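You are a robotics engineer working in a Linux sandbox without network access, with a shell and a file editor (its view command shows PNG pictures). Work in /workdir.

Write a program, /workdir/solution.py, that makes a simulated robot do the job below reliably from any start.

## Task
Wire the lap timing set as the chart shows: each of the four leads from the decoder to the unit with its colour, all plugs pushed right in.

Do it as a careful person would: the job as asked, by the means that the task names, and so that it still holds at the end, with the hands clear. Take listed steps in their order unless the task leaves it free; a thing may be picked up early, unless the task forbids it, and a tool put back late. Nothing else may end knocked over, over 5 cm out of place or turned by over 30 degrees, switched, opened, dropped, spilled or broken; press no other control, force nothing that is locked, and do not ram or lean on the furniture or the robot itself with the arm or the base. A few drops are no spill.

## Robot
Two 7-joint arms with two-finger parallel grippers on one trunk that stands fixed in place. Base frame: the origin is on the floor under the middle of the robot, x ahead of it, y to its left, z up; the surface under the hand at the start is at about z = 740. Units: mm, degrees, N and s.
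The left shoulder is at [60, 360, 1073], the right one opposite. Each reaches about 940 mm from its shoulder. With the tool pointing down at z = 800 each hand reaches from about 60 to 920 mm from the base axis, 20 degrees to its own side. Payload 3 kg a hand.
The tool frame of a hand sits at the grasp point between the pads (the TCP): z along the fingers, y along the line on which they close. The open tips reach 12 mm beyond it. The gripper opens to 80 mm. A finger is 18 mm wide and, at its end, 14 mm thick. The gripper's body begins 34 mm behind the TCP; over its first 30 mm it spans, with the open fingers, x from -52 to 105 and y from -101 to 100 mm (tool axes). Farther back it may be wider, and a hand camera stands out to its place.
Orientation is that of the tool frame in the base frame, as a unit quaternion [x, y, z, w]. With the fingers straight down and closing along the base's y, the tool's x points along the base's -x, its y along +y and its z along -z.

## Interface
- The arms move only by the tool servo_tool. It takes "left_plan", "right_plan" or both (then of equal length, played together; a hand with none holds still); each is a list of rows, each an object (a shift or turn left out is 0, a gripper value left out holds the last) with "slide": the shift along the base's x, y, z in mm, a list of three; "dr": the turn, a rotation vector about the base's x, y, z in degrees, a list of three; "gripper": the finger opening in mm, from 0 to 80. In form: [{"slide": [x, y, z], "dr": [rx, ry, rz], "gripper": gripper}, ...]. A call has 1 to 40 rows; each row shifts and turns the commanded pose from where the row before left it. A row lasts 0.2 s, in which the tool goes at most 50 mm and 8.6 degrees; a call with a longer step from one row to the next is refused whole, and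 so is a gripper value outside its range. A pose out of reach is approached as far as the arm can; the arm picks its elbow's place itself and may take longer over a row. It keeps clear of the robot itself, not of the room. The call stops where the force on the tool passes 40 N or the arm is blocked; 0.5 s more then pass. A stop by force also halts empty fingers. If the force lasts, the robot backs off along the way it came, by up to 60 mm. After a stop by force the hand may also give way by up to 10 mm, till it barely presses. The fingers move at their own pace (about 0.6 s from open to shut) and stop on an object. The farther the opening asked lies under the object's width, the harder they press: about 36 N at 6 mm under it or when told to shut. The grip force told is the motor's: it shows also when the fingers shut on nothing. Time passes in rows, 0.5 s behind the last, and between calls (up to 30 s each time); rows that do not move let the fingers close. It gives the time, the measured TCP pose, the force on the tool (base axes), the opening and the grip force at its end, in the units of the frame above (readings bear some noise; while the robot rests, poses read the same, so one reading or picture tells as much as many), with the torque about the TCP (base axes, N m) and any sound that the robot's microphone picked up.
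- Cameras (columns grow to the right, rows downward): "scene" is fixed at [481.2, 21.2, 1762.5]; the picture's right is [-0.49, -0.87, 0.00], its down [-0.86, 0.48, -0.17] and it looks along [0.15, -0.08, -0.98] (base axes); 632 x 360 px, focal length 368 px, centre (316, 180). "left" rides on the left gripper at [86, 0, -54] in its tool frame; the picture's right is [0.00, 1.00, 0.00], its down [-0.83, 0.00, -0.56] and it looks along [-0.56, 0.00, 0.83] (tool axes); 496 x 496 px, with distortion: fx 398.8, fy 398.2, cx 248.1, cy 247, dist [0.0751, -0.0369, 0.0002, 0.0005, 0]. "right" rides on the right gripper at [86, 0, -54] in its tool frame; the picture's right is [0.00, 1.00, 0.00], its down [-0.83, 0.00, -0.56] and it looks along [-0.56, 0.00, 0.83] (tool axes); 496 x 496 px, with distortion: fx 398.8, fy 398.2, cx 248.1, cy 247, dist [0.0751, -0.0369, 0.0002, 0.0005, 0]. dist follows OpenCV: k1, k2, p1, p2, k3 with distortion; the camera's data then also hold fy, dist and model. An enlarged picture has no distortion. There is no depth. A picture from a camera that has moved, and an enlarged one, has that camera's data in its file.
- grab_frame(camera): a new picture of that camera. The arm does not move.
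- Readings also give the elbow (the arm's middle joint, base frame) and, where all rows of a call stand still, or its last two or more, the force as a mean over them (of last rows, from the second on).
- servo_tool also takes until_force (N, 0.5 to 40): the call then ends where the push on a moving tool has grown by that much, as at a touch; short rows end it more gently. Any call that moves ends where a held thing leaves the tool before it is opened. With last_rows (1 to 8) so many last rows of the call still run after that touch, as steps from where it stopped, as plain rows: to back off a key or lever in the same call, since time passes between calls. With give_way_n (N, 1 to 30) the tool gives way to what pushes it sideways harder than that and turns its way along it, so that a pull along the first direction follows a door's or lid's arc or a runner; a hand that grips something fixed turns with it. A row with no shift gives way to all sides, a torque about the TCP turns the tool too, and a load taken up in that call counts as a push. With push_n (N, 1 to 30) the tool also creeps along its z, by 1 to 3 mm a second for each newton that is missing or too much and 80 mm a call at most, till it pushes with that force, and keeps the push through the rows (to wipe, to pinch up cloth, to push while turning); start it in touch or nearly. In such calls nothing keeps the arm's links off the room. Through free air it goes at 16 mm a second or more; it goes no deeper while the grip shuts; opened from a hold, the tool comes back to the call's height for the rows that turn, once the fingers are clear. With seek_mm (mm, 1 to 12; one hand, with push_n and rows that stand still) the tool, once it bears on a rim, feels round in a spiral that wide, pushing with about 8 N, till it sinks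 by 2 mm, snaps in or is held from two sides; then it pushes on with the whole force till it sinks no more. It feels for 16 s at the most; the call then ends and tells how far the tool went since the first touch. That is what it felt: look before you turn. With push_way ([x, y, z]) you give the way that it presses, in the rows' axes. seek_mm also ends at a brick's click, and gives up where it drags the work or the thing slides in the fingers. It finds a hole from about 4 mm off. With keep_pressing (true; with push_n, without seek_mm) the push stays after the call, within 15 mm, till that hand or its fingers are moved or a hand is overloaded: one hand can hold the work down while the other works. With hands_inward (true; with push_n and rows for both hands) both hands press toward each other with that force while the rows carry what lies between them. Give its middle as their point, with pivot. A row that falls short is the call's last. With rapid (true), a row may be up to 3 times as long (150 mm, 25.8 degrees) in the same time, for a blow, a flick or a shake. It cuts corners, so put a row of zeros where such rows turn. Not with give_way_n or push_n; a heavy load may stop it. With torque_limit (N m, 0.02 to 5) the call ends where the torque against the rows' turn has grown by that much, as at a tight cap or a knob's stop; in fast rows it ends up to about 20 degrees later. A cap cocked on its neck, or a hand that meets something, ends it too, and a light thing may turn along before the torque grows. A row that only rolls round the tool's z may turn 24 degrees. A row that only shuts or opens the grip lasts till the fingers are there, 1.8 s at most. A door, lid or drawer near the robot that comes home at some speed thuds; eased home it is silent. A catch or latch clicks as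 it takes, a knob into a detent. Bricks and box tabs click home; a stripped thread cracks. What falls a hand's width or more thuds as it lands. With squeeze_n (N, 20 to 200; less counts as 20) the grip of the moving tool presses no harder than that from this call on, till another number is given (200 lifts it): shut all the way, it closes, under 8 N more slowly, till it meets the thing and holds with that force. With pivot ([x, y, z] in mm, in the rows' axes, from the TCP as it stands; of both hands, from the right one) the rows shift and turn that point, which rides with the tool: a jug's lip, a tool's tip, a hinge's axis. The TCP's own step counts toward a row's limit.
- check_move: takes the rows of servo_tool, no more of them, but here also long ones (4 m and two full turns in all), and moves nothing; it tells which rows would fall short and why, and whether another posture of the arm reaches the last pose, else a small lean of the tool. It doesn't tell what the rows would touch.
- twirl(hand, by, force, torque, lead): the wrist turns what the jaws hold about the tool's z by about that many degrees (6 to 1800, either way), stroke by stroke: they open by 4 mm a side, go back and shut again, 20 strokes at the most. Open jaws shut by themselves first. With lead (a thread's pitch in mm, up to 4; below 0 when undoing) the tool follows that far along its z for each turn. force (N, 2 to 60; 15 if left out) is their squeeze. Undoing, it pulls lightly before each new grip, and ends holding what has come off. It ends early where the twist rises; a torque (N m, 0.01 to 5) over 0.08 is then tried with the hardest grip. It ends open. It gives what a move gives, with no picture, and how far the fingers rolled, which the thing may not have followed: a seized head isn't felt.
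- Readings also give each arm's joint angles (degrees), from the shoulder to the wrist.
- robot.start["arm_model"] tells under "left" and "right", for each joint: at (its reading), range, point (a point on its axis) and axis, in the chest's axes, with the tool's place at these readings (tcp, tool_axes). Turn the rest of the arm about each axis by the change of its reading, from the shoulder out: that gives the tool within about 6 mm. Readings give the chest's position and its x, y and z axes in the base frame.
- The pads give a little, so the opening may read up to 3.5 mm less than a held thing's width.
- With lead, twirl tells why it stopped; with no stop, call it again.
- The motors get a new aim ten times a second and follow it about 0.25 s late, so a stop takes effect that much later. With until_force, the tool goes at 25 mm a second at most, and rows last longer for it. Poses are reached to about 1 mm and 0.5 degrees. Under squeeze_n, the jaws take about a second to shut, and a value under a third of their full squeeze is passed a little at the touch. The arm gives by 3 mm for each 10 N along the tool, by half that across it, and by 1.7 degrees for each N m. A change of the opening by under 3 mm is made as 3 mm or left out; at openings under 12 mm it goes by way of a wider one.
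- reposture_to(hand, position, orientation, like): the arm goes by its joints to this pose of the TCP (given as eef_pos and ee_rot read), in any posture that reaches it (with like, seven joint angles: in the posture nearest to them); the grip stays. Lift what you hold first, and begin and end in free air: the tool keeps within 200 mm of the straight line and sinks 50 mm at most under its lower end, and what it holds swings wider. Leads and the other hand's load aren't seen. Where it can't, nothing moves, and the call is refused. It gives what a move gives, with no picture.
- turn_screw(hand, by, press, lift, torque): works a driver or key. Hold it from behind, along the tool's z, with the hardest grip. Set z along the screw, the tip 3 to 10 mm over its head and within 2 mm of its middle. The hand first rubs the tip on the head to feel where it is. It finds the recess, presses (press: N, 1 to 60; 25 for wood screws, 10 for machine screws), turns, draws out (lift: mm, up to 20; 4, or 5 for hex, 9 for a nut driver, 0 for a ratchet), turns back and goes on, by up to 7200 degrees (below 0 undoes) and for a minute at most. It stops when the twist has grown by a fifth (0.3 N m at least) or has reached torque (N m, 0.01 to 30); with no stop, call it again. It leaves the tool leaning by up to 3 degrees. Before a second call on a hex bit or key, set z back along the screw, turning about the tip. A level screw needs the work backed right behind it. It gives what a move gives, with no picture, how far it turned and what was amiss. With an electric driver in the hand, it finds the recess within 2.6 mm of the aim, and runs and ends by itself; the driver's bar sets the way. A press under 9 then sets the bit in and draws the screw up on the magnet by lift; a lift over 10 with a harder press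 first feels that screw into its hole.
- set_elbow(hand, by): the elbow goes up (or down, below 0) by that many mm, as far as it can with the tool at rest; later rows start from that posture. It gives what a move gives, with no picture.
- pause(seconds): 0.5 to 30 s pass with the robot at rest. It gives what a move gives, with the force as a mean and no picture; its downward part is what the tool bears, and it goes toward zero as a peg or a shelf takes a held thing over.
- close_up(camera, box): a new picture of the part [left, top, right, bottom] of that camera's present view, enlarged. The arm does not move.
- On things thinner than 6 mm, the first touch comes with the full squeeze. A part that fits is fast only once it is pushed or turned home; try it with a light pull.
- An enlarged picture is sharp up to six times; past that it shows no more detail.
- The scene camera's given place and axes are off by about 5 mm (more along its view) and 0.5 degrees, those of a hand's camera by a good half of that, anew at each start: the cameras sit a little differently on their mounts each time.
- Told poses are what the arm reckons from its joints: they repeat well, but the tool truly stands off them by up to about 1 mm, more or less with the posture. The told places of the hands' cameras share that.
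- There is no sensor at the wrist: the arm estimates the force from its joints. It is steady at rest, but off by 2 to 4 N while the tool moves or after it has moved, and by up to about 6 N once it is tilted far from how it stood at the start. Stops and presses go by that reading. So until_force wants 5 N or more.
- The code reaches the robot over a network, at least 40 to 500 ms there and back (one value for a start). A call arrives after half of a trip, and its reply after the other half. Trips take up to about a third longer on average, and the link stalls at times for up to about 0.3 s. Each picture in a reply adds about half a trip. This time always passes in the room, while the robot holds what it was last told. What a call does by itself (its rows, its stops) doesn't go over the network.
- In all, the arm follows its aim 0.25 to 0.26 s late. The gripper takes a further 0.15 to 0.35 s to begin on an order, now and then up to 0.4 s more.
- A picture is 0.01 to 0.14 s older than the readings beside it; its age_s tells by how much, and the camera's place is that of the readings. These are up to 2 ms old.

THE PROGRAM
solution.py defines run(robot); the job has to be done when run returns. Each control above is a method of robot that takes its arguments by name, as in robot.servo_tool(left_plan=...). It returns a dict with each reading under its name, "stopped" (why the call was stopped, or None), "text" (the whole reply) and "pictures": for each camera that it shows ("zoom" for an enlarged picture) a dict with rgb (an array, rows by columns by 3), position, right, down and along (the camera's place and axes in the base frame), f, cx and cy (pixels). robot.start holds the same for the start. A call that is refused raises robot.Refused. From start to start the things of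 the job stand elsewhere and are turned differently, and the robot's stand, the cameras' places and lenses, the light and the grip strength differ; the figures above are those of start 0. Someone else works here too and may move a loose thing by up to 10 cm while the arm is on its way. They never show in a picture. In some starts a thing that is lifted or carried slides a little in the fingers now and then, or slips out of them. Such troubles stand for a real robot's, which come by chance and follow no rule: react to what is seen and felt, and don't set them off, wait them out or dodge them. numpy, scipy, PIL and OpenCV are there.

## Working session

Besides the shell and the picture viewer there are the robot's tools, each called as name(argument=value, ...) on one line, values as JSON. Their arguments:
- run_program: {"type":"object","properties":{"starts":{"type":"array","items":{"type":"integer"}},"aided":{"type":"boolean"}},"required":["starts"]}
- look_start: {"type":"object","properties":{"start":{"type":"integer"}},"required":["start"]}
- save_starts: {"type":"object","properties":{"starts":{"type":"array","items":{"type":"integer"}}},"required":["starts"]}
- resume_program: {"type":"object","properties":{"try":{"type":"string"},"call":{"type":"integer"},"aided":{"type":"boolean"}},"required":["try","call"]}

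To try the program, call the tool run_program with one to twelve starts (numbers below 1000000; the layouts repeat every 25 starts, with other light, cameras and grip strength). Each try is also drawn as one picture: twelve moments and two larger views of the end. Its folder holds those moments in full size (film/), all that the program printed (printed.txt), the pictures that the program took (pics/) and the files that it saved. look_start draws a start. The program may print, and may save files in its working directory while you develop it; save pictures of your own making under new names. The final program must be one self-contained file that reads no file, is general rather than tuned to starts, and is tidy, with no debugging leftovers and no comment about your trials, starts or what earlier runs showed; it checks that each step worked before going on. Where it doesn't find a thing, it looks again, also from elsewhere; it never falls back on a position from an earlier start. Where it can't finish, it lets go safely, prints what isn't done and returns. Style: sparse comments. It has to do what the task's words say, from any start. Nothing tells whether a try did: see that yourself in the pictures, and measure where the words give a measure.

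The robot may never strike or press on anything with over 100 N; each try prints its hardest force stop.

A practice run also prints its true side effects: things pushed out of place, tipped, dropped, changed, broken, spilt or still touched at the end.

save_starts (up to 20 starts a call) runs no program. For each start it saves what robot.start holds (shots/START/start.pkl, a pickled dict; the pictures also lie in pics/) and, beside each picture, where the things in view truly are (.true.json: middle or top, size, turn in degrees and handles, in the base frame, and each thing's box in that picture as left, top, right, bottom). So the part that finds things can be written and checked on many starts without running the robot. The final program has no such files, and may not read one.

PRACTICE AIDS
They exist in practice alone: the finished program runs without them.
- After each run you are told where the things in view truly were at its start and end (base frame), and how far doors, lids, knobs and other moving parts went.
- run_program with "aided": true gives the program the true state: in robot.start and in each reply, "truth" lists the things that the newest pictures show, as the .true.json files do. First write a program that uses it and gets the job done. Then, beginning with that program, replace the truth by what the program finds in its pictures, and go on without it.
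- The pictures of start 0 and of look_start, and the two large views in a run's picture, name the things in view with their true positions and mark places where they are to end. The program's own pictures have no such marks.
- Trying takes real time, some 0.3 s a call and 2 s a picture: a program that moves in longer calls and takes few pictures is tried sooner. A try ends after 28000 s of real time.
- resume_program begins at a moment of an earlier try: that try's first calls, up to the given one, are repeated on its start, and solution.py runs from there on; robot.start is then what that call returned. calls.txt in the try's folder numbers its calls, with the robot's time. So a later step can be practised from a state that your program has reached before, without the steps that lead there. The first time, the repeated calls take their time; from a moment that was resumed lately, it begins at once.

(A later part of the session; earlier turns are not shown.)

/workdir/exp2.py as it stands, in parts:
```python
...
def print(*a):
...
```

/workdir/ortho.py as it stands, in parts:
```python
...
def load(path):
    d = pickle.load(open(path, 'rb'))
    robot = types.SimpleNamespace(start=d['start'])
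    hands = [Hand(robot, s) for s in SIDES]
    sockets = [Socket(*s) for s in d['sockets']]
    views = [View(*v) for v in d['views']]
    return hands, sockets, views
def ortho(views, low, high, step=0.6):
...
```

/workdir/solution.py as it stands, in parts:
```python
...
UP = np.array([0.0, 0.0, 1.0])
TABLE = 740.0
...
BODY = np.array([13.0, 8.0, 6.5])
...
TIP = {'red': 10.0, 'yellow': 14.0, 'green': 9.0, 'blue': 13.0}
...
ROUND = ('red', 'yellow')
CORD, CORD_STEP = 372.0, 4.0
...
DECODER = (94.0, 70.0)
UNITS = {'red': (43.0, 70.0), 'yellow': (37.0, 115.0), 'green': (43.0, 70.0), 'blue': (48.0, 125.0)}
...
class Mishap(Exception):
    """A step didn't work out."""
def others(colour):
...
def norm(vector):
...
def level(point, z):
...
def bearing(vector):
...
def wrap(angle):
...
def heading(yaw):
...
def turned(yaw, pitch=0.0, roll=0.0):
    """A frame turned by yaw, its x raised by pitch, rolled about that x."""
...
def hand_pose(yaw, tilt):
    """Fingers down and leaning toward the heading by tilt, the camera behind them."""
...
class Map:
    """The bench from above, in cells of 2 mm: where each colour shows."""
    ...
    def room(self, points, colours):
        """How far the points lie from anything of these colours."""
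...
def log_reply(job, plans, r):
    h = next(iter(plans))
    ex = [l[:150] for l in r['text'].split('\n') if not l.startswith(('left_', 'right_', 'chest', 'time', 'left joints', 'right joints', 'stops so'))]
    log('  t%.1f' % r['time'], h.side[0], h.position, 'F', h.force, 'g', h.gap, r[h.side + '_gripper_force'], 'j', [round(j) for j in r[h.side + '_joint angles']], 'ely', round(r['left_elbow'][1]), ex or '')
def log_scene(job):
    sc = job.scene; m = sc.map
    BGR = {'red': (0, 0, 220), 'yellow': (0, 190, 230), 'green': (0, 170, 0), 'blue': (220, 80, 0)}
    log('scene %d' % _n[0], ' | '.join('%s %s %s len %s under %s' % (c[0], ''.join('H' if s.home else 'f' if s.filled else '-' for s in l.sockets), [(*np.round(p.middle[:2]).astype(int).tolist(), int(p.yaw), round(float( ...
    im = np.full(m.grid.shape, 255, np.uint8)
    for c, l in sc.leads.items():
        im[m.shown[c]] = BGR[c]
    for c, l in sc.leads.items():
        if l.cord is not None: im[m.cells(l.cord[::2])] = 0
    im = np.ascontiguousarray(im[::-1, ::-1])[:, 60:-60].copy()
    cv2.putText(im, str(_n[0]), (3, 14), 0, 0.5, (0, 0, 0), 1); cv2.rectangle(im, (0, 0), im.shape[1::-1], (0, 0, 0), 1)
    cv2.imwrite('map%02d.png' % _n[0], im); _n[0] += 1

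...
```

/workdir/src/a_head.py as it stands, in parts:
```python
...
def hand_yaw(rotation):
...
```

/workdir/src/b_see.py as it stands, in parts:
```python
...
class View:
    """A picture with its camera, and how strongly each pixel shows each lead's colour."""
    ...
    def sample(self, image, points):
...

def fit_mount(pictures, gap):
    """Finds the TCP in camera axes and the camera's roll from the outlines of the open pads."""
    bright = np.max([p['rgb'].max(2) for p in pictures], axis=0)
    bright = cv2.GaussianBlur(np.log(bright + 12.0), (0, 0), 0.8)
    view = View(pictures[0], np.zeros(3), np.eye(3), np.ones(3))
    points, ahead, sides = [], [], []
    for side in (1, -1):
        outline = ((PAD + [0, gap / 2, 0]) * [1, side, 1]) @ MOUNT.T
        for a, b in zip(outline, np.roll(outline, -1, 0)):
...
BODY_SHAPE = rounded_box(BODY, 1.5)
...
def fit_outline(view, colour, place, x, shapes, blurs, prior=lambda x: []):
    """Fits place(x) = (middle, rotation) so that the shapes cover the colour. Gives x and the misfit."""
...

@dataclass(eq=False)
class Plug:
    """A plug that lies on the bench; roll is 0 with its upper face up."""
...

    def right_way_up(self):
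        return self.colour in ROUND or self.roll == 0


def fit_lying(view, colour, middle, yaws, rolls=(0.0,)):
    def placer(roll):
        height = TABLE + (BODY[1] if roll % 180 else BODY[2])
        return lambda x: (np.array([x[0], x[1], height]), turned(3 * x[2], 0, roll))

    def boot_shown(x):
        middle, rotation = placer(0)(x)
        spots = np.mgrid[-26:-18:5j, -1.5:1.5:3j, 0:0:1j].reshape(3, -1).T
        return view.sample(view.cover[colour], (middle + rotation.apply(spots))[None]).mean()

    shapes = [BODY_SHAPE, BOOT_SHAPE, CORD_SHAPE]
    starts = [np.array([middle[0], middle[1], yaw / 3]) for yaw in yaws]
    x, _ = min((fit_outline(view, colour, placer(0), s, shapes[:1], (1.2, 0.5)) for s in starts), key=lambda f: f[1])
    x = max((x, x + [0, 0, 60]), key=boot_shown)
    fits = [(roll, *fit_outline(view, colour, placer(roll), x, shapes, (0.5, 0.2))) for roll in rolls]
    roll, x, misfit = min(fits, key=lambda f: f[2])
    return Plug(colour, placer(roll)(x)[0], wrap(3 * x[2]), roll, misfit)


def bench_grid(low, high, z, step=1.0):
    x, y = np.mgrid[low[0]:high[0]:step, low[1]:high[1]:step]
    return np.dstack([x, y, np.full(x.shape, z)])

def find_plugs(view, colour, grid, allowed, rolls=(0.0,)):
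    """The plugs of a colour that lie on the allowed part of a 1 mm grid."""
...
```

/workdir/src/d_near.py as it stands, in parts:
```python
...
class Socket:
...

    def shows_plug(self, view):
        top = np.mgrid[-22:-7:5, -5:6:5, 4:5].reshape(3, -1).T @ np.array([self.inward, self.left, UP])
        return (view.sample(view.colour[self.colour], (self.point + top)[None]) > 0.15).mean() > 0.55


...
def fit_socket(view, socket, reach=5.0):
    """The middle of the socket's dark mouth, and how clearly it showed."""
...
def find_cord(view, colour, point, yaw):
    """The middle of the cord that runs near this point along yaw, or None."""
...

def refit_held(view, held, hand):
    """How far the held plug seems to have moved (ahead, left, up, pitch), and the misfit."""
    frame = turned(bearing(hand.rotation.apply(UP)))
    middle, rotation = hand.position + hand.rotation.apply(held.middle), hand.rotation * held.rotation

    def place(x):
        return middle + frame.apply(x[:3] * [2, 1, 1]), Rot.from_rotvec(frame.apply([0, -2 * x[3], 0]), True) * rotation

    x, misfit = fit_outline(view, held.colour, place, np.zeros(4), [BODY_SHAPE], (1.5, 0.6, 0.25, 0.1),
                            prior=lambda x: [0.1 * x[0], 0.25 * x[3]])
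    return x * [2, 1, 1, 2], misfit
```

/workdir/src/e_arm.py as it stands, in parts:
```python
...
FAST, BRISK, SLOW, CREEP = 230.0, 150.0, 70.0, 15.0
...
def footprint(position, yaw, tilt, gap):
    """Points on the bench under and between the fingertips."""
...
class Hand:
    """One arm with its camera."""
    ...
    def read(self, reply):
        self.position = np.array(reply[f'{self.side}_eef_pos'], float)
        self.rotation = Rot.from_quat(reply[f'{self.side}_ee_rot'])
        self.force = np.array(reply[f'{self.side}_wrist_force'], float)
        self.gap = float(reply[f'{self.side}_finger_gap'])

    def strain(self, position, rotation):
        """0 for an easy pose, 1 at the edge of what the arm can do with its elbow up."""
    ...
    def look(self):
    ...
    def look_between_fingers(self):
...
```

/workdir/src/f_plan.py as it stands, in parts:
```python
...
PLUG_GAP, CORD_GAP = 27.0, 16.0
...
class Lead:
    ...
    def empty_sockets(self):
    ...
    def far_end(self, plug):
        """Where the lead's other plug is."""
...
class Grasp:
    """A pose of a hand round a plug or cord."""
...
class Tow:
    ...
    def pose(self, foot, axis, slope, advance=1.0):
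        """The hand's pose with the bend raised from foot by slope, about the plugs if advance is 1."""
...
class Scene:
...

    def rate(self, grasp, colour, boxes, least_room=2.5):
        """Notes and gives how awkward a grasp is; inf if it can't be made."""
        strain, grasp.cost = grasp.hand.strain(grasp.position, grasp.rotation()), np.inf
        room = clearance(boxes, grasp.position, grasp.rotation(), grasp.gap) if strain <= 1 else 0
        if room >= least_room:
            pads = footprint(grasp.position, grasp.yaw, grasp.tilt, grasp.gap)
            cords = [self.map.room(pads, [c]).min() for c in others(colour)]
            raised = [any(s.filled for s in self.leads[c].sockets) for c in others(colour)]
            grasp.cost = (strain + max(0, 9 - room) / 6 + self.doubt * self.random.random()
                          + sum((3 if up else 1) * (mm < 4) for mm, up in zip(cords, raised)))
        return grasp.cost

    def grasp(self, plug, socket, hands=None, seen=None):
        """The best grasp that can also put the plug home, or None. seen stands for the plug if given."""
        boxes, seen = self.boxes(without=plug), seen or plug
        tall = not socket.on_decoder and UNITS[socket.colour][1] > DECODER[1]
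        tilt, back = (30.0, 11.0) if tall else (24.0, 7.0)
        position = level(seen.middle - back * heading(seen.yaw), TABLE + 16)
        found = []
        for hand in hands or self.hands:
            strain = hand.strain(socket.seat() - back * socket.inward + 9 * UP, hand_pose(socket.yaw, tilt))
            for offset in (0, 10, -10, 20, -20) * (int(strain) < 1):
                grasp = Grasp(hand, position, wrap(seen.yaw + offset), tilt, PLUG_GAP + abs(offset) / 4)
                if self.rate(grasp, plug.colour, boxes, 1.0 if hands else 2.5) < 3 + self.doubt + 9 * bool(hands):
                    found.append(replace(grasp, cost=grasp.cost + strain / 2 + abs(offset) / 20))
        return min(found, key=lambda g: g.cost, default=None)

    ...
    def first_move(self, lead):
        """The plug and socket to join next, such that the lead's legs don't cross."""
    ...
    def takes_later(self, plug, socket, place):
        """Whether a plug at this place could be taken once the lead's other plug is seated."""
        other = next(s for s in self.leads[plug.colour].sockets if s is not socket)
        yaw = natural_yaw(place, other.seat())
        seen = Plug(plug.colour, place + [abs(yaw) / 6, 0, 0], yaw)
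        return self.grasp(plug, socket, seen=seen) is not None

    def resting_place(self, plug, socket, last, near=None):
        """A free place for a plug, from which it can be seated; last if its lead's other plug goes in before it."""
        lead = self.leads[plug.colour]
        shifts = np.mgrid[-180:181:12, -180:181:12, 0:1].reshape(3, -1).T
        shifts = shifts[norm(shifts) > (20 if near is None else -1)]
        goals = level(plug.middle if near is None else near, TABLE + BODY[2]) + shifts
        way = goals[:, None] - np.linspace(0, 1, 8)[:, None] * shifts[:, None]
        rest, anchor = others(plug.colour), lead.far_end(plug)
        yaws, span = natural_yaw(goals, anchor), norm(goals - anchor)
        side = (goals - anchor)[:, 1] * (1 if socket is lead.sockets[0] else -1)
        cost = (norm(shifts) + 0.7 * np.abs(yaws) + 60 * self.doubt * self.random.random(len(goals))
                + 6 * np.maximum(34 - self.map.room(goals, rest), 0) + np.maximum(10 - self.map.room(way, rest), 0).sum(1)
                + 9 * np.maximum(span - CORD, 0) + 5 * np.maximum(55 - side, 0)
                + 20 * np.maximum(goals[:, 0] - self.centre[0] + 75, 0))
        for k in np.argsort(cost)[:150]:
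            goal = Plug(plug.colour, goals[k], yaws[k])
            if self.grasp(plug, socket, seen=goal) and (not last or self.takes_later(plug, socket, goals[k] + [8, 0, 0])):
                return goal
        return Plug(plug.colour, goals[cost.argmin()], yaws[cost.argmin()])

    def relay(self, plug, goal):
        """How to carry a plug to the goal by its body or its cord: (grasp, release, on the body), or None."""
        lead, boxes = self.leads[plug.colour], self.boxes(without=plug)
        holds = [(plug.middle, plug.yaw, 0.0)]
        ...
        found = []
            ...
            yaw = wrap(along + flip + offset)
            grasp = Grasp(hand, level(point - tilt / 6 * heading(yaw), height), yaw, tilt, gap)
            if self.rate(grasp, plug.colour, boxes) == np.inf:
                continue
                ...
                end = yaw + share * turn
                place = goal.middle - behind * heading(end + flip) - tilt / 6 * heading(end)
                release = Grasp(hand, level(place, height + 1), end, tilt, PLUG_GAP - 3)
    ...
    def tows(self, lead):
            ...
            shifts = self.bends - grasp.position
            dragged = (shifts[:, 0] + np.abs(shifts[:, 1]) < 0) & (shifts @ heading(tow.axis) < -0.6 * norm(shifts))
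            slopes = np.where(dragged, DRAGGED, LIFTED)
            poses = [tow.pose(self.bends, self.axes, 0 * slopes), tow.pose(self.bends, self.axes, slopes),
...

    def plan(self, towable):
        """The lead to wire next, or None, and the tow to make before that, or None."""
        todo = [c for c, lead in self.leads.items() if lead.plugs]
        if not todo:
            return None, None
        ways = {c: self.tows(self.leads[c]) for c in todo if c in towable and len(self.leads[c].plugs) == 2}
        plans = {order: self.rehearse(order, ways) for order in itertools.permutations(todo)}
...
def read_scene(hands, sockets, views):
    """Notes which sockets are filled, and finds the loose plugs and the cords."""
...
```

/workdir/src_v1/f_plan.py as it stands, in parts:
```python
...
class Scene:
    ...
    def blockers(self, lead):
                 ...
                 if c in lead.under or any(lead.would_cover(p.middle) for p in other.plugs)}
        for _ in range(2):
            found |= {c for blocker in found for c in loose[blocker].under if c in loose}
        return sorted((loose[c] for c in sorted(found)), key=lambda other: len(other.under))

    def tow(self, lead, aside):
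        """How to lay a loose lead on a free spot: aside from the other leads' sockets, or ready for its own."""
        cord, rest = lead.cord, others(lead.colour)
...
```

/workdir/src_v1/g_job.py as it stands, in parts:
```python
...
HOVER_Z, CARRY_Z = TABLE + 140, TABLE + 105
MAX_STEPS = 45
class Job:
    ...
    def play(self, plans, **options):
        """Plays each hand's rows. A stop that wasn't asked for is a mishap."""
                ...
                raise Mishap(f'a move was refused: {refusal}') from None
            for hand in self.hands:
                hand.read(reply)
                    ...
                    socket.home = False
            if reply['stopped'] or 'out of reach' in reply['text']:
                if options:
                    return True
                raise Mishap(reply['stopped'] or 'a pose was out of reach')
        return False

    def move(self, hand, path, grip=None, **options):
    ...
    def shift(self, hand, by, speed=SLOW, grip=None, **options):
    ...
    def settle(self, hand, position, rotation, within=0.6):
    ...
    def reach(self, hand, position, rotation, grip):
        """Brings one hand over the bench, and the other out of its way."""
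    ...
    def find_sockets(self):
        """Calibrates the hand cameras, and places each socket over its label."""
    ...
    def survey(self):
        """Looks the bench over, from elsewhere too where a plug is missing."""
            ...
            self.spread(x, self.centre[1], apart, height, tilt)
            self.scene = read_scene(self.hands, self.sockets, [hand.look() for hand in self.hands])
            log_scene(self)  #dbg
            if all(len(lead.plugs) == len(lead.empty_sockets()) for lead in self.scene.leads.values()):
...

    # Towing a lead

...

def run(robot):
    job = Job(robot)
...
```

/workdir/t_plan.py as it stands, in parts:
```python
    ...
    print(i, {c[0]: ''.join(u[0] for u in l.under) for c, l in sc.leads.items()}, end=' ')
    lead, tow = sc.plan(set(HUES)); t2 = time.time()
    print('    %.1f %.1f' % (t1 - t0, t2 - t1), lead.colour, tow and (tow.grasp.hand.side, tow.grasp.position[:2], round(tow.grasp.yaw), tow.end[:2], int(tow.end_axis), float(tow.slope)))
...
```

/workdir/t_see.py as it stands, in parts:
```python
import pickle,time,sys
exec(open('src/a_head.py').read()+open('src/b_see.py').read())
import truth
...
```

View /workdir/v/a.png

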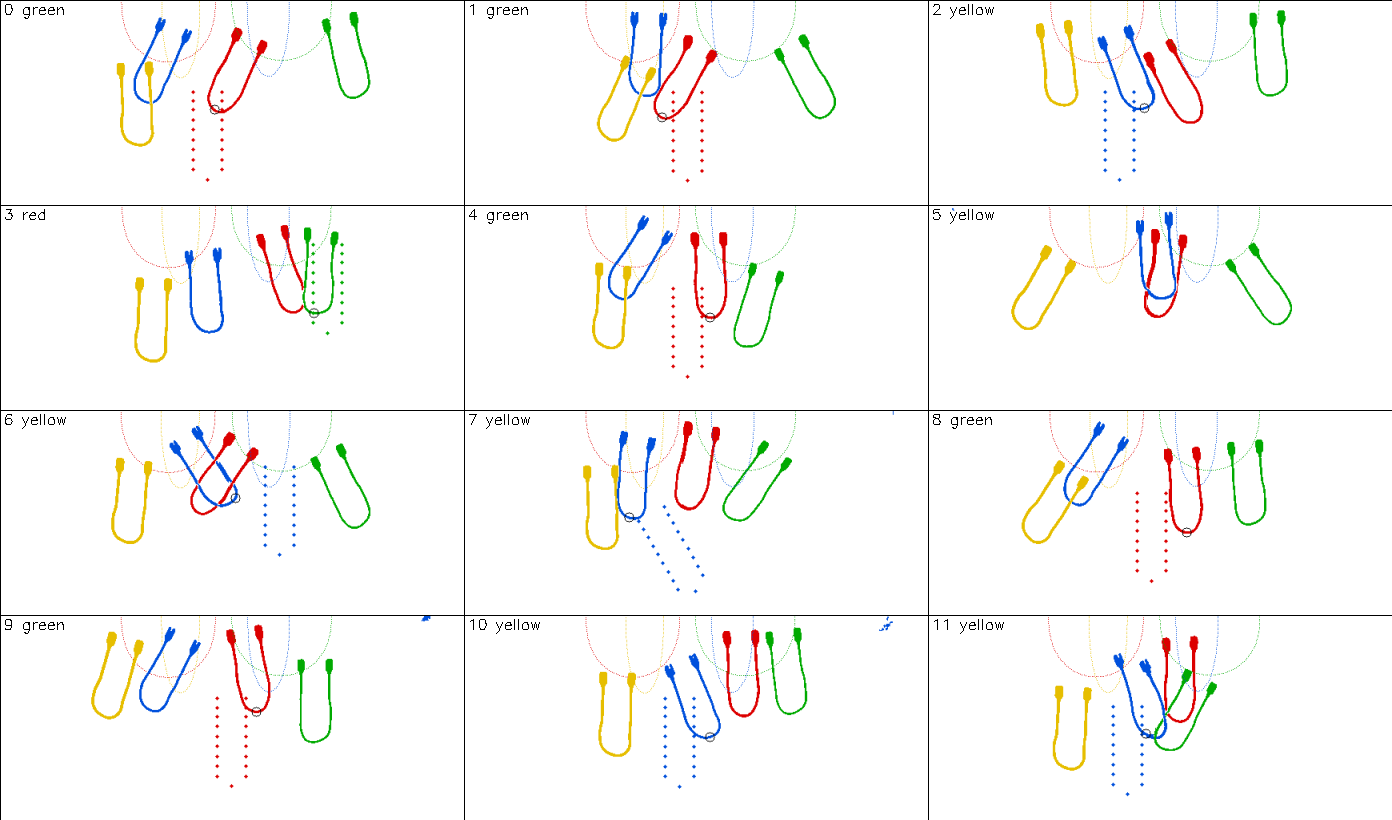

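```bash
cd /workdir && python - <<'EOF'
def sub(f, a, b):
    s = open(f).read(); assert a in s, (f, a); open(f, 'w').write(s.replace(a, b))
f = 'src/f_plan.py'
sub(f, '''            dragged = (shifts[:, 0] + np.abs(shifts[:, 1]) < 0) & (shifts @ heading(tow.axis) < -0.6 * norm(shifts))
''', '''            askew = wrap(tow.axis - bearing(-shifts))
            trailing = bearing(-shifts) + askew * np.exp(-norm(shifts) / 150)
            dragged = (np.abs(askew) < 50) & (np.abs(wrap(self.axes - trailing)) < 13)
''')
sub(f, '''    def grasp(self, plug, socket, hands=None, seen=None):
        """The best grasp that can also put the plug home, or None. seen stands for the plug if given."""
        boxes, seen = self.boxes(without=plug), seen or plug''', '''    def grasp(self, plug, socket, moved=None):
        """The best grasp that can also put the plug home, or None; moved is where it will lie, if elsewhere."""
        boxes, seen = self.boxes(without=plug), moved or plug''')
sub(f, "for hand in hands or self.hands:", "for hand in self.hands:")
sub(f, '''            for offset in (0, 10, -10, 20, -20) * (int(strain) < 1):''', '''            for offset in (0, 10, -10, 20, -20) if strain <= 1 else ():''')
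sub(f, "if self.rate(grasp, plug.colour, boxes, 1.0 if hands else 2.5) < 3 + self.doubt + 9 * bool(hands):", "if self.rate(grasp, plug.colour, boxes) < 3 + self.doubt:")
sub(f, "def rate(self, grasp, colour, boxes, least_room=2.5):", "def rate(self, grasp, colour, boxes):")
sub(f, "if room >= least_room:", "if room >= 2.5:")
sub(f, '''        seen = Plug(plug.colour, place + [abs(yaw) / 6, 0, 0], yaw)
        return self.grasp(plug, socket, seen=seen) is not None''', '''        return self.grasp(plug, socket, Plug(plug.colour, place + [abs(yaw) / 6, 0, 0], yaw)) is not None''')
sub(f, "self.grasp(plug, socket, seen=goal)", "self.grasp(plug, socket, goal)")
sub(f, "level(point - tilt / 6 * heading(yaw), height)", "level(point, height)")
sub(f, "heading(end + flip) - tilt / 6 * heading(end)", "heading(end + flip)")
sub(f, '''    def plan(self, towable):
        """The lead to wire next, or None, and the tow to make before that, or None."""
        todo = [c for c, lead in self.leads.items() if lead.plugs]
        if not todo:
            return None, None
''', '''    def plan(self, todo, towable):
        """Which of the colours to wire next, and the tow to make before that, or None."""
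''')
sub('src/e_arm.py', '''_finger_gap'])
''', '''_finger_gap'])
        self.shut = reply[f'{self.side}_gripper_force'] > 10
''')
s = open('src/d_near.py').read()
a = s.index('def refit_held'); b = s.index('\n\n\n', a) if '\n\n\n' in s[a:] else len(s)
refit = s[a:b].rstrip() + '\n'
s = s[:s.index('@dataclass\nclass Held')].rstrip() + '\n\n\n'
open('src/d_near.py', 'w').write(s)
open('refit.txt', 'w').write(refit)
sub('src/b_see.py', '''    roll, x, misfit = min(fits, key=lambda f: f[2])
    return Plug(colour, placer(roll)(x)[0], wrap(3 * x[2]), roll, misfit)
''', '''    roll, x, misfit = min(fits, key=lambda f: f[2])
    middle, rotation = placer(roll)(x)
    mark = middle + rotation.apply([[ahead, 0, BODY[2]] for ahead in range(5, 11)])
    if colour == 'blue' and roll == 0 and view.sample(view.cover[colour], mark[None]).mean() > 0.8:
        roll = 180.0
    return Plug(colour, middle, wrap(3 * x[2]), roll, misfit)
''')
s = open('src/g_job.py').read()
head = s[:s.index('    # Towing a lead')]
head = head.replace('''            if reply['stopped'] or 'out of reach' in reply['text']:
                if options:
                    return True
                raise Mishap(reply['stopped'] or 'a pose was out of reach')
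''', '''            if reply['stopped']:
                if options:
                    return True
                raise Mishap(reply['stopped'])
''').replace('''        for _ in range(2):
            if norm(hand.position - position) > within:
                self.move(hand, [(position, rotation, SLOW)])
''', '''        for _ in range(2):
            if norm(hand.position - position) > within:
                self.move(hand, [(position, rotation, SLOW)])
        if norm(hand.position - position) > within + 4:
            raise Mishap(f'the {hand.side} hand fell short')
''')
open('src/g_job.py', 'w').write(head + '''    # Taking and laying down

    def grip(self, grasp, thing):
        """Goes down round a thing and shuts the fingers."""
        hand, position, rotation = grasp.hand, grasp.position, grasp.rotation()
        self.move(hand, [(level(position, CARRY_Z), rotation, FAST), (position + 40 * UP, rotation, BRISK),
                         (position + 16 * UP, rotation, SLOW)], grasp.gap)
        self.settle(hand, position + 16 * UP, rotation, 2)
        self.move(hand, [(position, rotation, 20)], until_force=6)
        if hand.position[2] > position[2] + 6:
            raise Mishap(f'something is in the way of the {thing}')
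        self.move(hand, [], grip=0)

    def take_cord(self, colour, grasp):
        hand = grasp.hand
        self.reach(hand, level(grasp.position, TABLE + 115), hand_pose(grasp.yaw, 0), grasp.gap)
        point = find_cord(hand.look(), colour, grasp.position, grasp.yaw)
        log('cord', point, grasp)  #dbg
        if point is None:
            raise Mishap(f'the {colour} cord has moved')
        self.grip(replace(grasp, position=level(point, grasp.position[2])), f'{colour} cord')
        if not 1 < hand.gap < 6:
            raise Mishap(f'the {colour} cord was missed')

    def look_at(self, plug, grasp):
        """A close look at a plug: its pose, and the grasp made to fit that."""
        self.reach(grasp.hand, level(plug.middle, HOVER_Z), hand_pose(grasp.yaw, -8), grasp.gap)
        view = grasp.hand.look()
        grid = bench_grid(plug.middle - 40, plug.middle + 40, TABLE + 10)
        found = find_plugs(view, plug.colour, grid, grid[..., 0] < self.centre[0] - 3, (0.0, 90.0))
        seen = min(found, key=lambda p: norm(p.middle - plug.middle), default=None)
        log('seen', seen)  #dbg
        if seen is None or norm(seen.middle - plug.middle) > 12 or abs(wrap(seen.yaw - plug.yaw)) > 25:
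            raise Mishap(f'the {plug.colour} plug has moved')
        turn = wrap(seen.yaw - plug.yaw)
        position = level(seen.middle + turned(turn).apply(grasp.position - plug.middle), grasp.position[2])
        pads = footprint(position, grasp.yaw + turn, grasp.tilt, grasp.gap)
        if Map([view], plug.middle - 60, plug.middle + 60).room(pads, others(plug.colour)).min() < 3:
            position = level(position, TABLE + 19)
        return seen, replace(grasp, position=position, yaw=grasp.yaw + turn)

    def take_plug(self, plug, grasp):
        log('grasp', grasp)  #dbg
        self.grip(grasp, f'{plug.colour} plug')
        if not 11 < grasp.hand.gap < 2 * BODY[1] + 0.8:
            raise Mishap(f'the {plug.colour} plug did not sit square in the fingers')

    def lay_down(self, hand, position, rotation, lift):
        """Carries what the hand holds to a place, that much above it, then lowers it and lets go."""
        high = max(hand.position[2], position[2] + lift)
        self.move(hand, [(level(hand.position, high), hand.rotation, SLOW), (level(position, high), rotation, 100),
                         (position + 12 * UP, rotation, SLOW)])
        self.move(hand, [(position, rotation, CREEP)], until_force=6)
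        self.move(hand, [], grip=max(hand.gap + 9, CORD_GAP))

    def release(self):
        """Lays down whatever a hand still holds."""
        for hand in self.hands:
            if hand.shut and hand.gap > 1 and hand.position[2] > TABLE + 25:
                self.shift(hand, [min(0, self.centre[0] - 110 - hand.position[0]), 0, 0], until_force=35)
                self.lay_down(hand, level(hand.position, TABLE + 17), hand_pose(hand_yaw(hand.rotation), 10), 0)
            elif hand.shut:
                self.move(hand, [], grip=max(hand.gap + 9, CORD_GAP))

    # Making room

    def tow(self, tow):
        """Moves a loose lead by its bend, its plugs trailing or hanging."""
        hand = tow.grasp.hand
        log('== tow', tow.colour, hand.side, tow.grasp.position, tow.end, tow.end_axis, tow.slope)  #dbg
        self.take_cord(tow.colour, tow.grasp)
        foot, ahead = level(hand.position, TABLE + 13), heading(tow.end_axis)
        way = [tow.pose(foot, tow.axis, share * tow.slope, 0.5) for share in (0.5, 1)]
        way += [tow.pose(tow.end + 3 * UP + 15 * share * ahead, tow.end_axis, share * tow.slope)
                for share in (1, 0.8, 0.6, 0.4, 0.2, 0)]
        self.move(hand, [(*pose, 120) for pose in way])
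        if hand.gap < 1:
            raise Mishap(f'the {tow.colour} cord slipped out')
        self.move(hand, [], grip=CORD_GAP)

    def relay(self, plug, socket, last):
        """Moves one plug to where it can be taken for its socket."""
        goal = self.scene.resting_place(plug, socket, last)
        way = self.scene.relay(plug, goal)
        log('== relay', plug, goal, last, way)  #dbg
        if way is None:
            raise Mishap(f'there is no room to take the {plug.colour} plug')
        grasp, release, on_body = way
        if on_body:
            self.take_plug(*self.look_at(plug, grasp))
        else:
            self.take_cord(plug.colour, grasp)
        self.lay_down(grasp.hand, release.position, release.rotation(), 35 if on_body else 15)

    # Plugging in

    def seat(self, plug, socket, grasp):
        """Takes a plug and pushes it into its socket; where that fails, lays it down again."""
        hand, lead = grasp.hand, self.scene.leads[plug.colour]
        log('== seat', plug, socket, socket.point, hand.side)  #dbg
        seen, grasp = self.look_at(plug, grasp)
        self.take_plug(seen, grasp)
        gap, rotation = hand.gap, hand_pose(socket.yaw, grasp.tilt)
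        middle = hand.rotation.inv().apply(seen.middle - hand.position) * [1, 0, 1]
        tip = rotation.apply(middle) + (BODY[0] + TIP[plug.colour]) * socket.inward
        self.held = (plug.colour, middle, hand.rotation.inv() * turned(grasp.yaw, 0, seen.roll))  #dbg
        before = socket.point - 16 * socket.inward - tip
        slack = lead.far_end(plug) - hand.position
        lifted = level(hand.position + slack / norm(slack) * np.clip(norm(slack) - 0.8 * CORD, 0, 40), CARRY_Z)
        self.move(hand, [(hand.position + 12 * UP, hand.rotation, SLOW), (lifted, hand.rotation, BRISK),
                         (level(before - 15 * socket.inward, CARRY_Z), rotation, BRISK),
                         (before + 10 * UP, rotation, BRISK), (before - 11.5 * UP, rotation, SLOW)])
        if hand.gap < gap - 5:
            raise Mishap(f'the {plug.colour} plug slipped out')
        if (plug.colour in ROUND or seen.roll == 0 and hand.gap > 14) and self.insert(hand, socket, tip, rotation):
            self.tries[plug.colour] = 0
            return
        self.shift(hand, -25 * socket.inward)
        goal = self.scene.resting_place(plug, socket, False, socket.point - 90 * socket.inward)
        log('put down', goal)  #dbg
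        self.lay_down(hand, level(goal.middle, TABLE + 18), hand_pose(goal.yaw / 2, 20), 45)
        raise Mishap(f'the plug did not enter the {socket}')

    def insert(self, hand, socket, tip, rotation):
        """Pushes the held plug in and lets go; tip is its tip from the TCP. False if it doesn't enter."""
        view = hand.look_between_fingers()
        mouth, clear = fit_socket(view, socket)
        log('held', *refit_held(view, self.held, hand), 'socket', mouth - socket.point, clear)  #dbg
        touch, length = (mouth if clear > 0.5 else socket.point) - tip, TIP[socket.colour]
        self.move(hand, [(touch - 6 * socket.inward, rotation, SLOW)])
        self.settle(hand, touch - 6 * socket.inward, rotation)
        rest = hand.force @ socket.inward
        log('touch at', touch)  #dbg
        self.push(hand, socket, rest, length + 6)
        if not socket.home:
            self.ease(hand, socket, rest, 0)
            self.play({hand: [{}] * 3}, push_n=28, seek_mm=5, push_way=socket.inward.tolist())
            socket.home = self.clicked()
        depth = (hand.position - touch) @ socket.inward
        log('depth', depth, 'home', socket.home)  #dbg
        socket.filled = socket.home or depth > length - 4
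        if socket.filled:
            self.let_go(hand, socket, rest)
        return socket.filled

    def push(self, hand, socket, rest, first):
        """Pushes on until the plug snaps home or the push is as hard as the grip bears."""
        for stroke in (first, 4, 5, 6, 7, 8):
            stopped = self.shift(hand, stroke * socket.inward, CREEP, until_force=30)
            socket.home = self.clicked()
            if socket.home or stopped or rest - hand.force @ socket.inward > 24:
                return

    def clicked(self):
        return 'snap' in self.heard or 'click' in self.heard

    def ease(self, hand, socket, rest, left):
        """Draws back till the push has fallen to what is to be left."""
        self.shift(hand, -0.3 * max(0.0, rest - hand.force @ socket.inward - left) * socket.inward)

    def let_go(self, hand, socket, rest):
        if rest - hand.force @ socket.inward > 12:
            self.ease(hand, socket, rest, 8)
        self.move(hand, [], grip=25)

    def press_home(self, socket):
        """Takes a plug that sits in its socket, draws it out a little and pushes till it snaps."""
        tilt, back = socket.lean()
        rotation, position = hand_pose(socket.yaw, tilt), socket.seat() - (back + 4) * socket.inward + 9 * UP
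        hand = min(self.hands, key=lambda h: h.strain(position, rotation))
        log('== press', socket, hand.side)  #dbg
        self.reach(hand, level(position, CARRY_Z + 5), rotation, 25)
        self.grip(Grasp(hand, position, socket.yaw, tilt, 25), f'plug in the {socket}')
        if hand.gap < 11:
            socket.filled = False
            raise Mishap(f'there is no plug in the {socket}')
        rest = hand.force @ socket.inward
        self.push(hand, socket, rest, 5)
        if not socket.home:
            self.ease(hand, socket, rest, 0)
            self.shift(hand, -9 * socket.inward, CREEP, until_force=30)
            self.push(hand, socket, rest, 8)
        self.let_go(hand, socket, rest)

    # Deciding

    def step(self):
        """Does the next thing that the scene calls for. False if nothing is left that can be done."""
        scene, tries = self.scene, self.tries
        for socket in self.sockets:
            if socket.filled and not socket.home and tries[socket] < 4:
                tries[socket] += 1
                self.press_home(socket)
                return True
        todo = [c for c, lead in scene.leads.items() if lead.plugs]
        if not todo:
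            return False
        todo = [c for c in todo if tries[c] < 7] or todo
        lead, tow = scene.plan(todo, [c for c in todo if tries['tow', c] < 3])
        if tow:
            tries['tow', tow.colour] += 1
            self.tow(tow)
            return True
        tries[lead.colour] += 1
        scene.doubt = np.clip(0.5 * (tries[lead.colour] - 3), 0, 2)
        plug, socket = scene.first_move(lead)
        for second in lead.plugs:
            goal = lead.sockets[socket is lead.sockets[0]]
            if second is not plug and tries[lead.colour] < 3 and not scene.takes_later(second, goal, second.middle):
                self.relay(second, goal, True)
                return True
        grasp = scene.grasp(plug, socket)
        if grasp and tries[lead.colour] % 4:
            self.seat(plug, socket, grasp)
        else:
            self.relay(plug, socket, False)
        return True

    def run(self):
        self.find_sockets()
        for _ in range(MAX_STEPS):
            try:
                self.release()
                self.survey()
                if not self.step():
                    return
            except Mishap as mishap:
                log('!! MISHAP', mishap)  #dbg
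                print(f'Trying again: {mishap}.')


''' + s[s.index('def run(robot):'):])
sub('src/d_near.py', '''    def shows_plug(''', '''    def lean(self):
        """The hand's tilt at this socket, and how far behind the plug's middle the TCP has to be."""
        return (30.0, 11.0) if not self.on_decoder and UNITS[self.colour][1] > DECODER[1] else (24.0, 7.0)

    def shows_plug(''')
sub(f, '''        tall = not socket.on_decoder and UNITS[socket.colour][1] > DECODER[1]
        tilt, back = (30.0, 11.0) if tall else (24.0, 7.0)
''', '''        tilt, back = socket.lean()
''')
sub('src/b_see.py', '''
    def right_way_up(self):
        return self.colour in ROUND or self.roll == 0
''', '')
sub('src/g_job.py', '''self.scene = read_scene(self.hands, self.sockets, [hand.look() for hand in self.hands])
            log_scene(self)  #dbg''', '''views = [hand.look() for hand in self.hands]
            keep_survey(self, views)  #dbg
            self.scene = read_scene(self.hands, self.sockets, views)
            log_scene(self)  #dbg''')
EOF
cat > dbg.py <<'EOF'
import time as _time, pickle as _pickle, re as _re
np.set_printoptions(precision=1, suppress=True, linewidth=250)
_log = open('log.txt', 'w'); _n = [0]
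Hand.__repr__ = lambda h: h.side
def log(*a):
    s = ' '.join(map(str, a))
    s = _re.sub(r'np\.(float|int)64\(([^)]*)\)', r'\2', s); s = _re.sub(r'(\d\.\d\d)\d+', r'\1', s); s = _re.sub(r'(colour|middle|position|hand)=|array', '', s)
    print(_re.sub(r'(?<=\S) +', ' ', s), file=_log, flush=True)
def log_reply(job, plans, r):
    h = next(iter(plans))
    ex = [l[:150] for l in r['text'].split('\n') if not l.startswith(('left_', 'right_', 'chest', 'time', 'left joints', 'right joints', 'stops so'))]
    log('  t%.1f' % r['time'], h.side[0], h.position, 'F', h.force, 'g', h.gap, r[h.side + '_gripper_force'], 'j', [round(j) for j in r[h.side + '_joint angles']], 'ely', round(r['left_elbow'][1]), ex or '')
def keep_survey(job, views):
    V = [(dict(rgb=cv2.imencode('.png', np.uint8(np.round(v.rgb / np.float32(h.gains))))[1], f=v.focal[0], fy=v.focal[1], cx=v.centre[0], cy=v.centre[1], dist=v.dist), v.position, v.axes, h.gains) for v, h in zip(views, job.hands)]
    _pickle.dump(dict(start={k: v for k, v in job.robot.start.items() if k != 'pictures'}, sockets=[(s.colour, s.point, s.yaw, s.on_decoder, bool(s.filled), bool(s.home)) for s in job.sockets], views=V), open('survey%02d.pkl' % _n[0], 'wb'))
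def log_scene(job):
    sc = job.scene; m = sc.map
    BGR = {'red': (0, 0, 220), 'yellow': (0, 190, 230), 'green': (0, 170, 0), 'blue': (220, 80, 0)}
    log('scene %d' % _n[0], ' | '.join('%s %s %s L%s u%s' % (c[0], ''.join('H' if s.home else 'f' if s.filled else '-' for s in l.sockets), ' '.join('(%d,%d,%d,%.2f%s)' % (*p.middle[:2], p.yaw, p.misfit, '!' * bool(p.roll)) for p in l.plugs), len(l.cord) * 4 - 4, ''.join(u[0] for u in l.under)) for c, l in sc.leads.items() if l.empty_sockets() or not all(s.home for s in l.sockets)))
    im = np.full(m.grid.shape, 255, np.uint8)
    for c, l in sc.leads.items():
        im[m.shown[c]] = BGR[c]
    im = np.ascontiguousarray(im[::-1, ::-1])[:, 40:-40].copy()
    cv2.imwrite('map%02d.png' % _n[0], im); _n[0] += 1
def refit_held(view, held, hand):
    colour, middle, rotation = held
    frame = turned(bearing(hand.rotation.apply(UP)))
    middle, rotation = hand.position + hand.rotation.apply(middle), hand.rotation * rotation
    def place(x):
        return middle + frame.apply(x[:3] * [2, 1, 1]), Rot.from_rotvec(frame.apply([0, -2 * x[3], 0]), True) * rotation
    x, misfit = fit_outline(view, colour, place, np.zeros(4), [BODY_SHAPE], (1.5, 0.6, 0.25, 0.1), prior=lambda x: [0.1 * x[0], 0.25 * x[3]])
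    return x * [2, 1, 1, 2], misfit
EOF
python - <<'EOF'
s=open('/workdir/ortho.py').read()
s=s.replace("    views = [View(*v) for v in d['views']]","    for v in d['views']:\n        if v[0]['rgb'].ndim < 3: v[0]['rgb'] = cv2.imdecode(v[0]['rgb'], 1)\n    views = [View(*v) for v in d['views']]")
open('/workdir/ortho.py','w').write(s)
EOF
sed -i 's/sc.plan(set(HUES))/sc.plan(list(HUES), set(HUES))/' t_plan.py; python t_plan.py 0 1 2 3 4 5 6 7 8 9 10 11 | grep -v plan; ./build.sh; python -m pyflakes solution.py 2>/dev/null | head
cat > rep.py <<'EOF'
# rep.py RUN [starts]: one line per run; maps sheet to v/a.png for the given starts
import sys, glob, re, cv2, numpy as np
run = sys.argv[1]
for d in sorted(glob.glob(f'runs/{run}_start*'), key=lambda d: int(d.split('start')[1])):
    s = ''
    for l in open(d + '/log.txt'):
        if l.startswith('== '):
            w = l.split(); c = re.search('red|yellow|green|blue', l).group()[0]
            s += ' ' + {'seat': c.upper(), 'tow': 't' + c + ('^' if '85' in w[-1] else ''), 'relay': 'r' + c, 'press': 'p' + c}.get(w[1], w[1] + c)
        if l.startswith('!!'): s += '[' + l[10:].strip()[:45] + ']'
        if 'out of reach' in l: s += '{reach}'
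        if 'pop' in l: s += '{pop}'
        if l.startswith('depth') and 'False' in l: s += '{nosnap}'
    print(d.split('start')[1] + ':' + s, '=>', open(d + '/printed.txt').read().strip().split('\n')[-1][:12])
T = []
for k in sys.argv[2:]:
    k, _, rng = k.partition(':'); F = sorted(glob.glob(f'runs/{run}_start{k}/map*.png'))
    if rng: a, b = map(int, rng.split('-')); F = F[a:b + 1]
    for f in F:
        im = cv2.resize(cv2.imread(f), (300, 154), interpolation=cv2.INTER_AREA)
        cv2.putText(im, k + ':' + f[-6:-4], (3, 148), 0, 0.45, (0, 0, 0), 1); cv2.rectangle(im, (0, 0), (300, 154), (0, 0, 0), 1); T.append(im)
if T:
    while len(T) % 5: T.append(T[0] * 0 + 255)
    cv2.imwrite('v/a.png', np.vstack([np.hstack(T[i:i + 5]) for i in range(0, len(T), 5)]))
EOF
```

```text
    1.6 2.4 green ('left', array([487.1,  15.9]), -126, array([312.5,  33.4]), 0, 45.0)
    1.2 2.3 green ('left', array([472.5,  15.9]), -132, array([309.9,   5.5]), -15, 45.0)
    1.2 2.2 yellow ('right', array([491.9, -85.8]), 108, array([311.2, -24.3]), 0, 45.0)
    1.2 2.3 red ('right', array([ 490.2, -231. ]), 82, array([ 440.9, -264.7]), 0, 45.0)
    1.3 2.4 green ('right', array([480.2, -18.3]), 99, array([332.7,  25.1]), 0, 45.0)
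    1.3 2.1 yellow None
    1.2 2.3 green ('left', array([505.9,  11.3]), -118, array([311.1, 104.9]), -30, 45.0)
    1.2 2.4 yellow ('left', array([491.4, 192.5]), -109, array([309. ,  25.6]), 30, 45.0)
    1.1 2.1 green ('right', array([456.1, -92.2]), 87, array([334.6, -44.1]), 0, 45.0)
    1.1 2.1 green ('right', array([520.3, -86.6]), 89, array([333.9, -24.5]), 0, 45.0)
    1.2 2.3 yellow ('right', array([456.1, -11.7]), 107, array([310.2,  23.6]), 0, 45.0)
    1.3 2.3 yellow ('left', array([465.3,  59.2]), -122, array([313.9, 104.9]), 0, 45.0)
1283 solution.py
```

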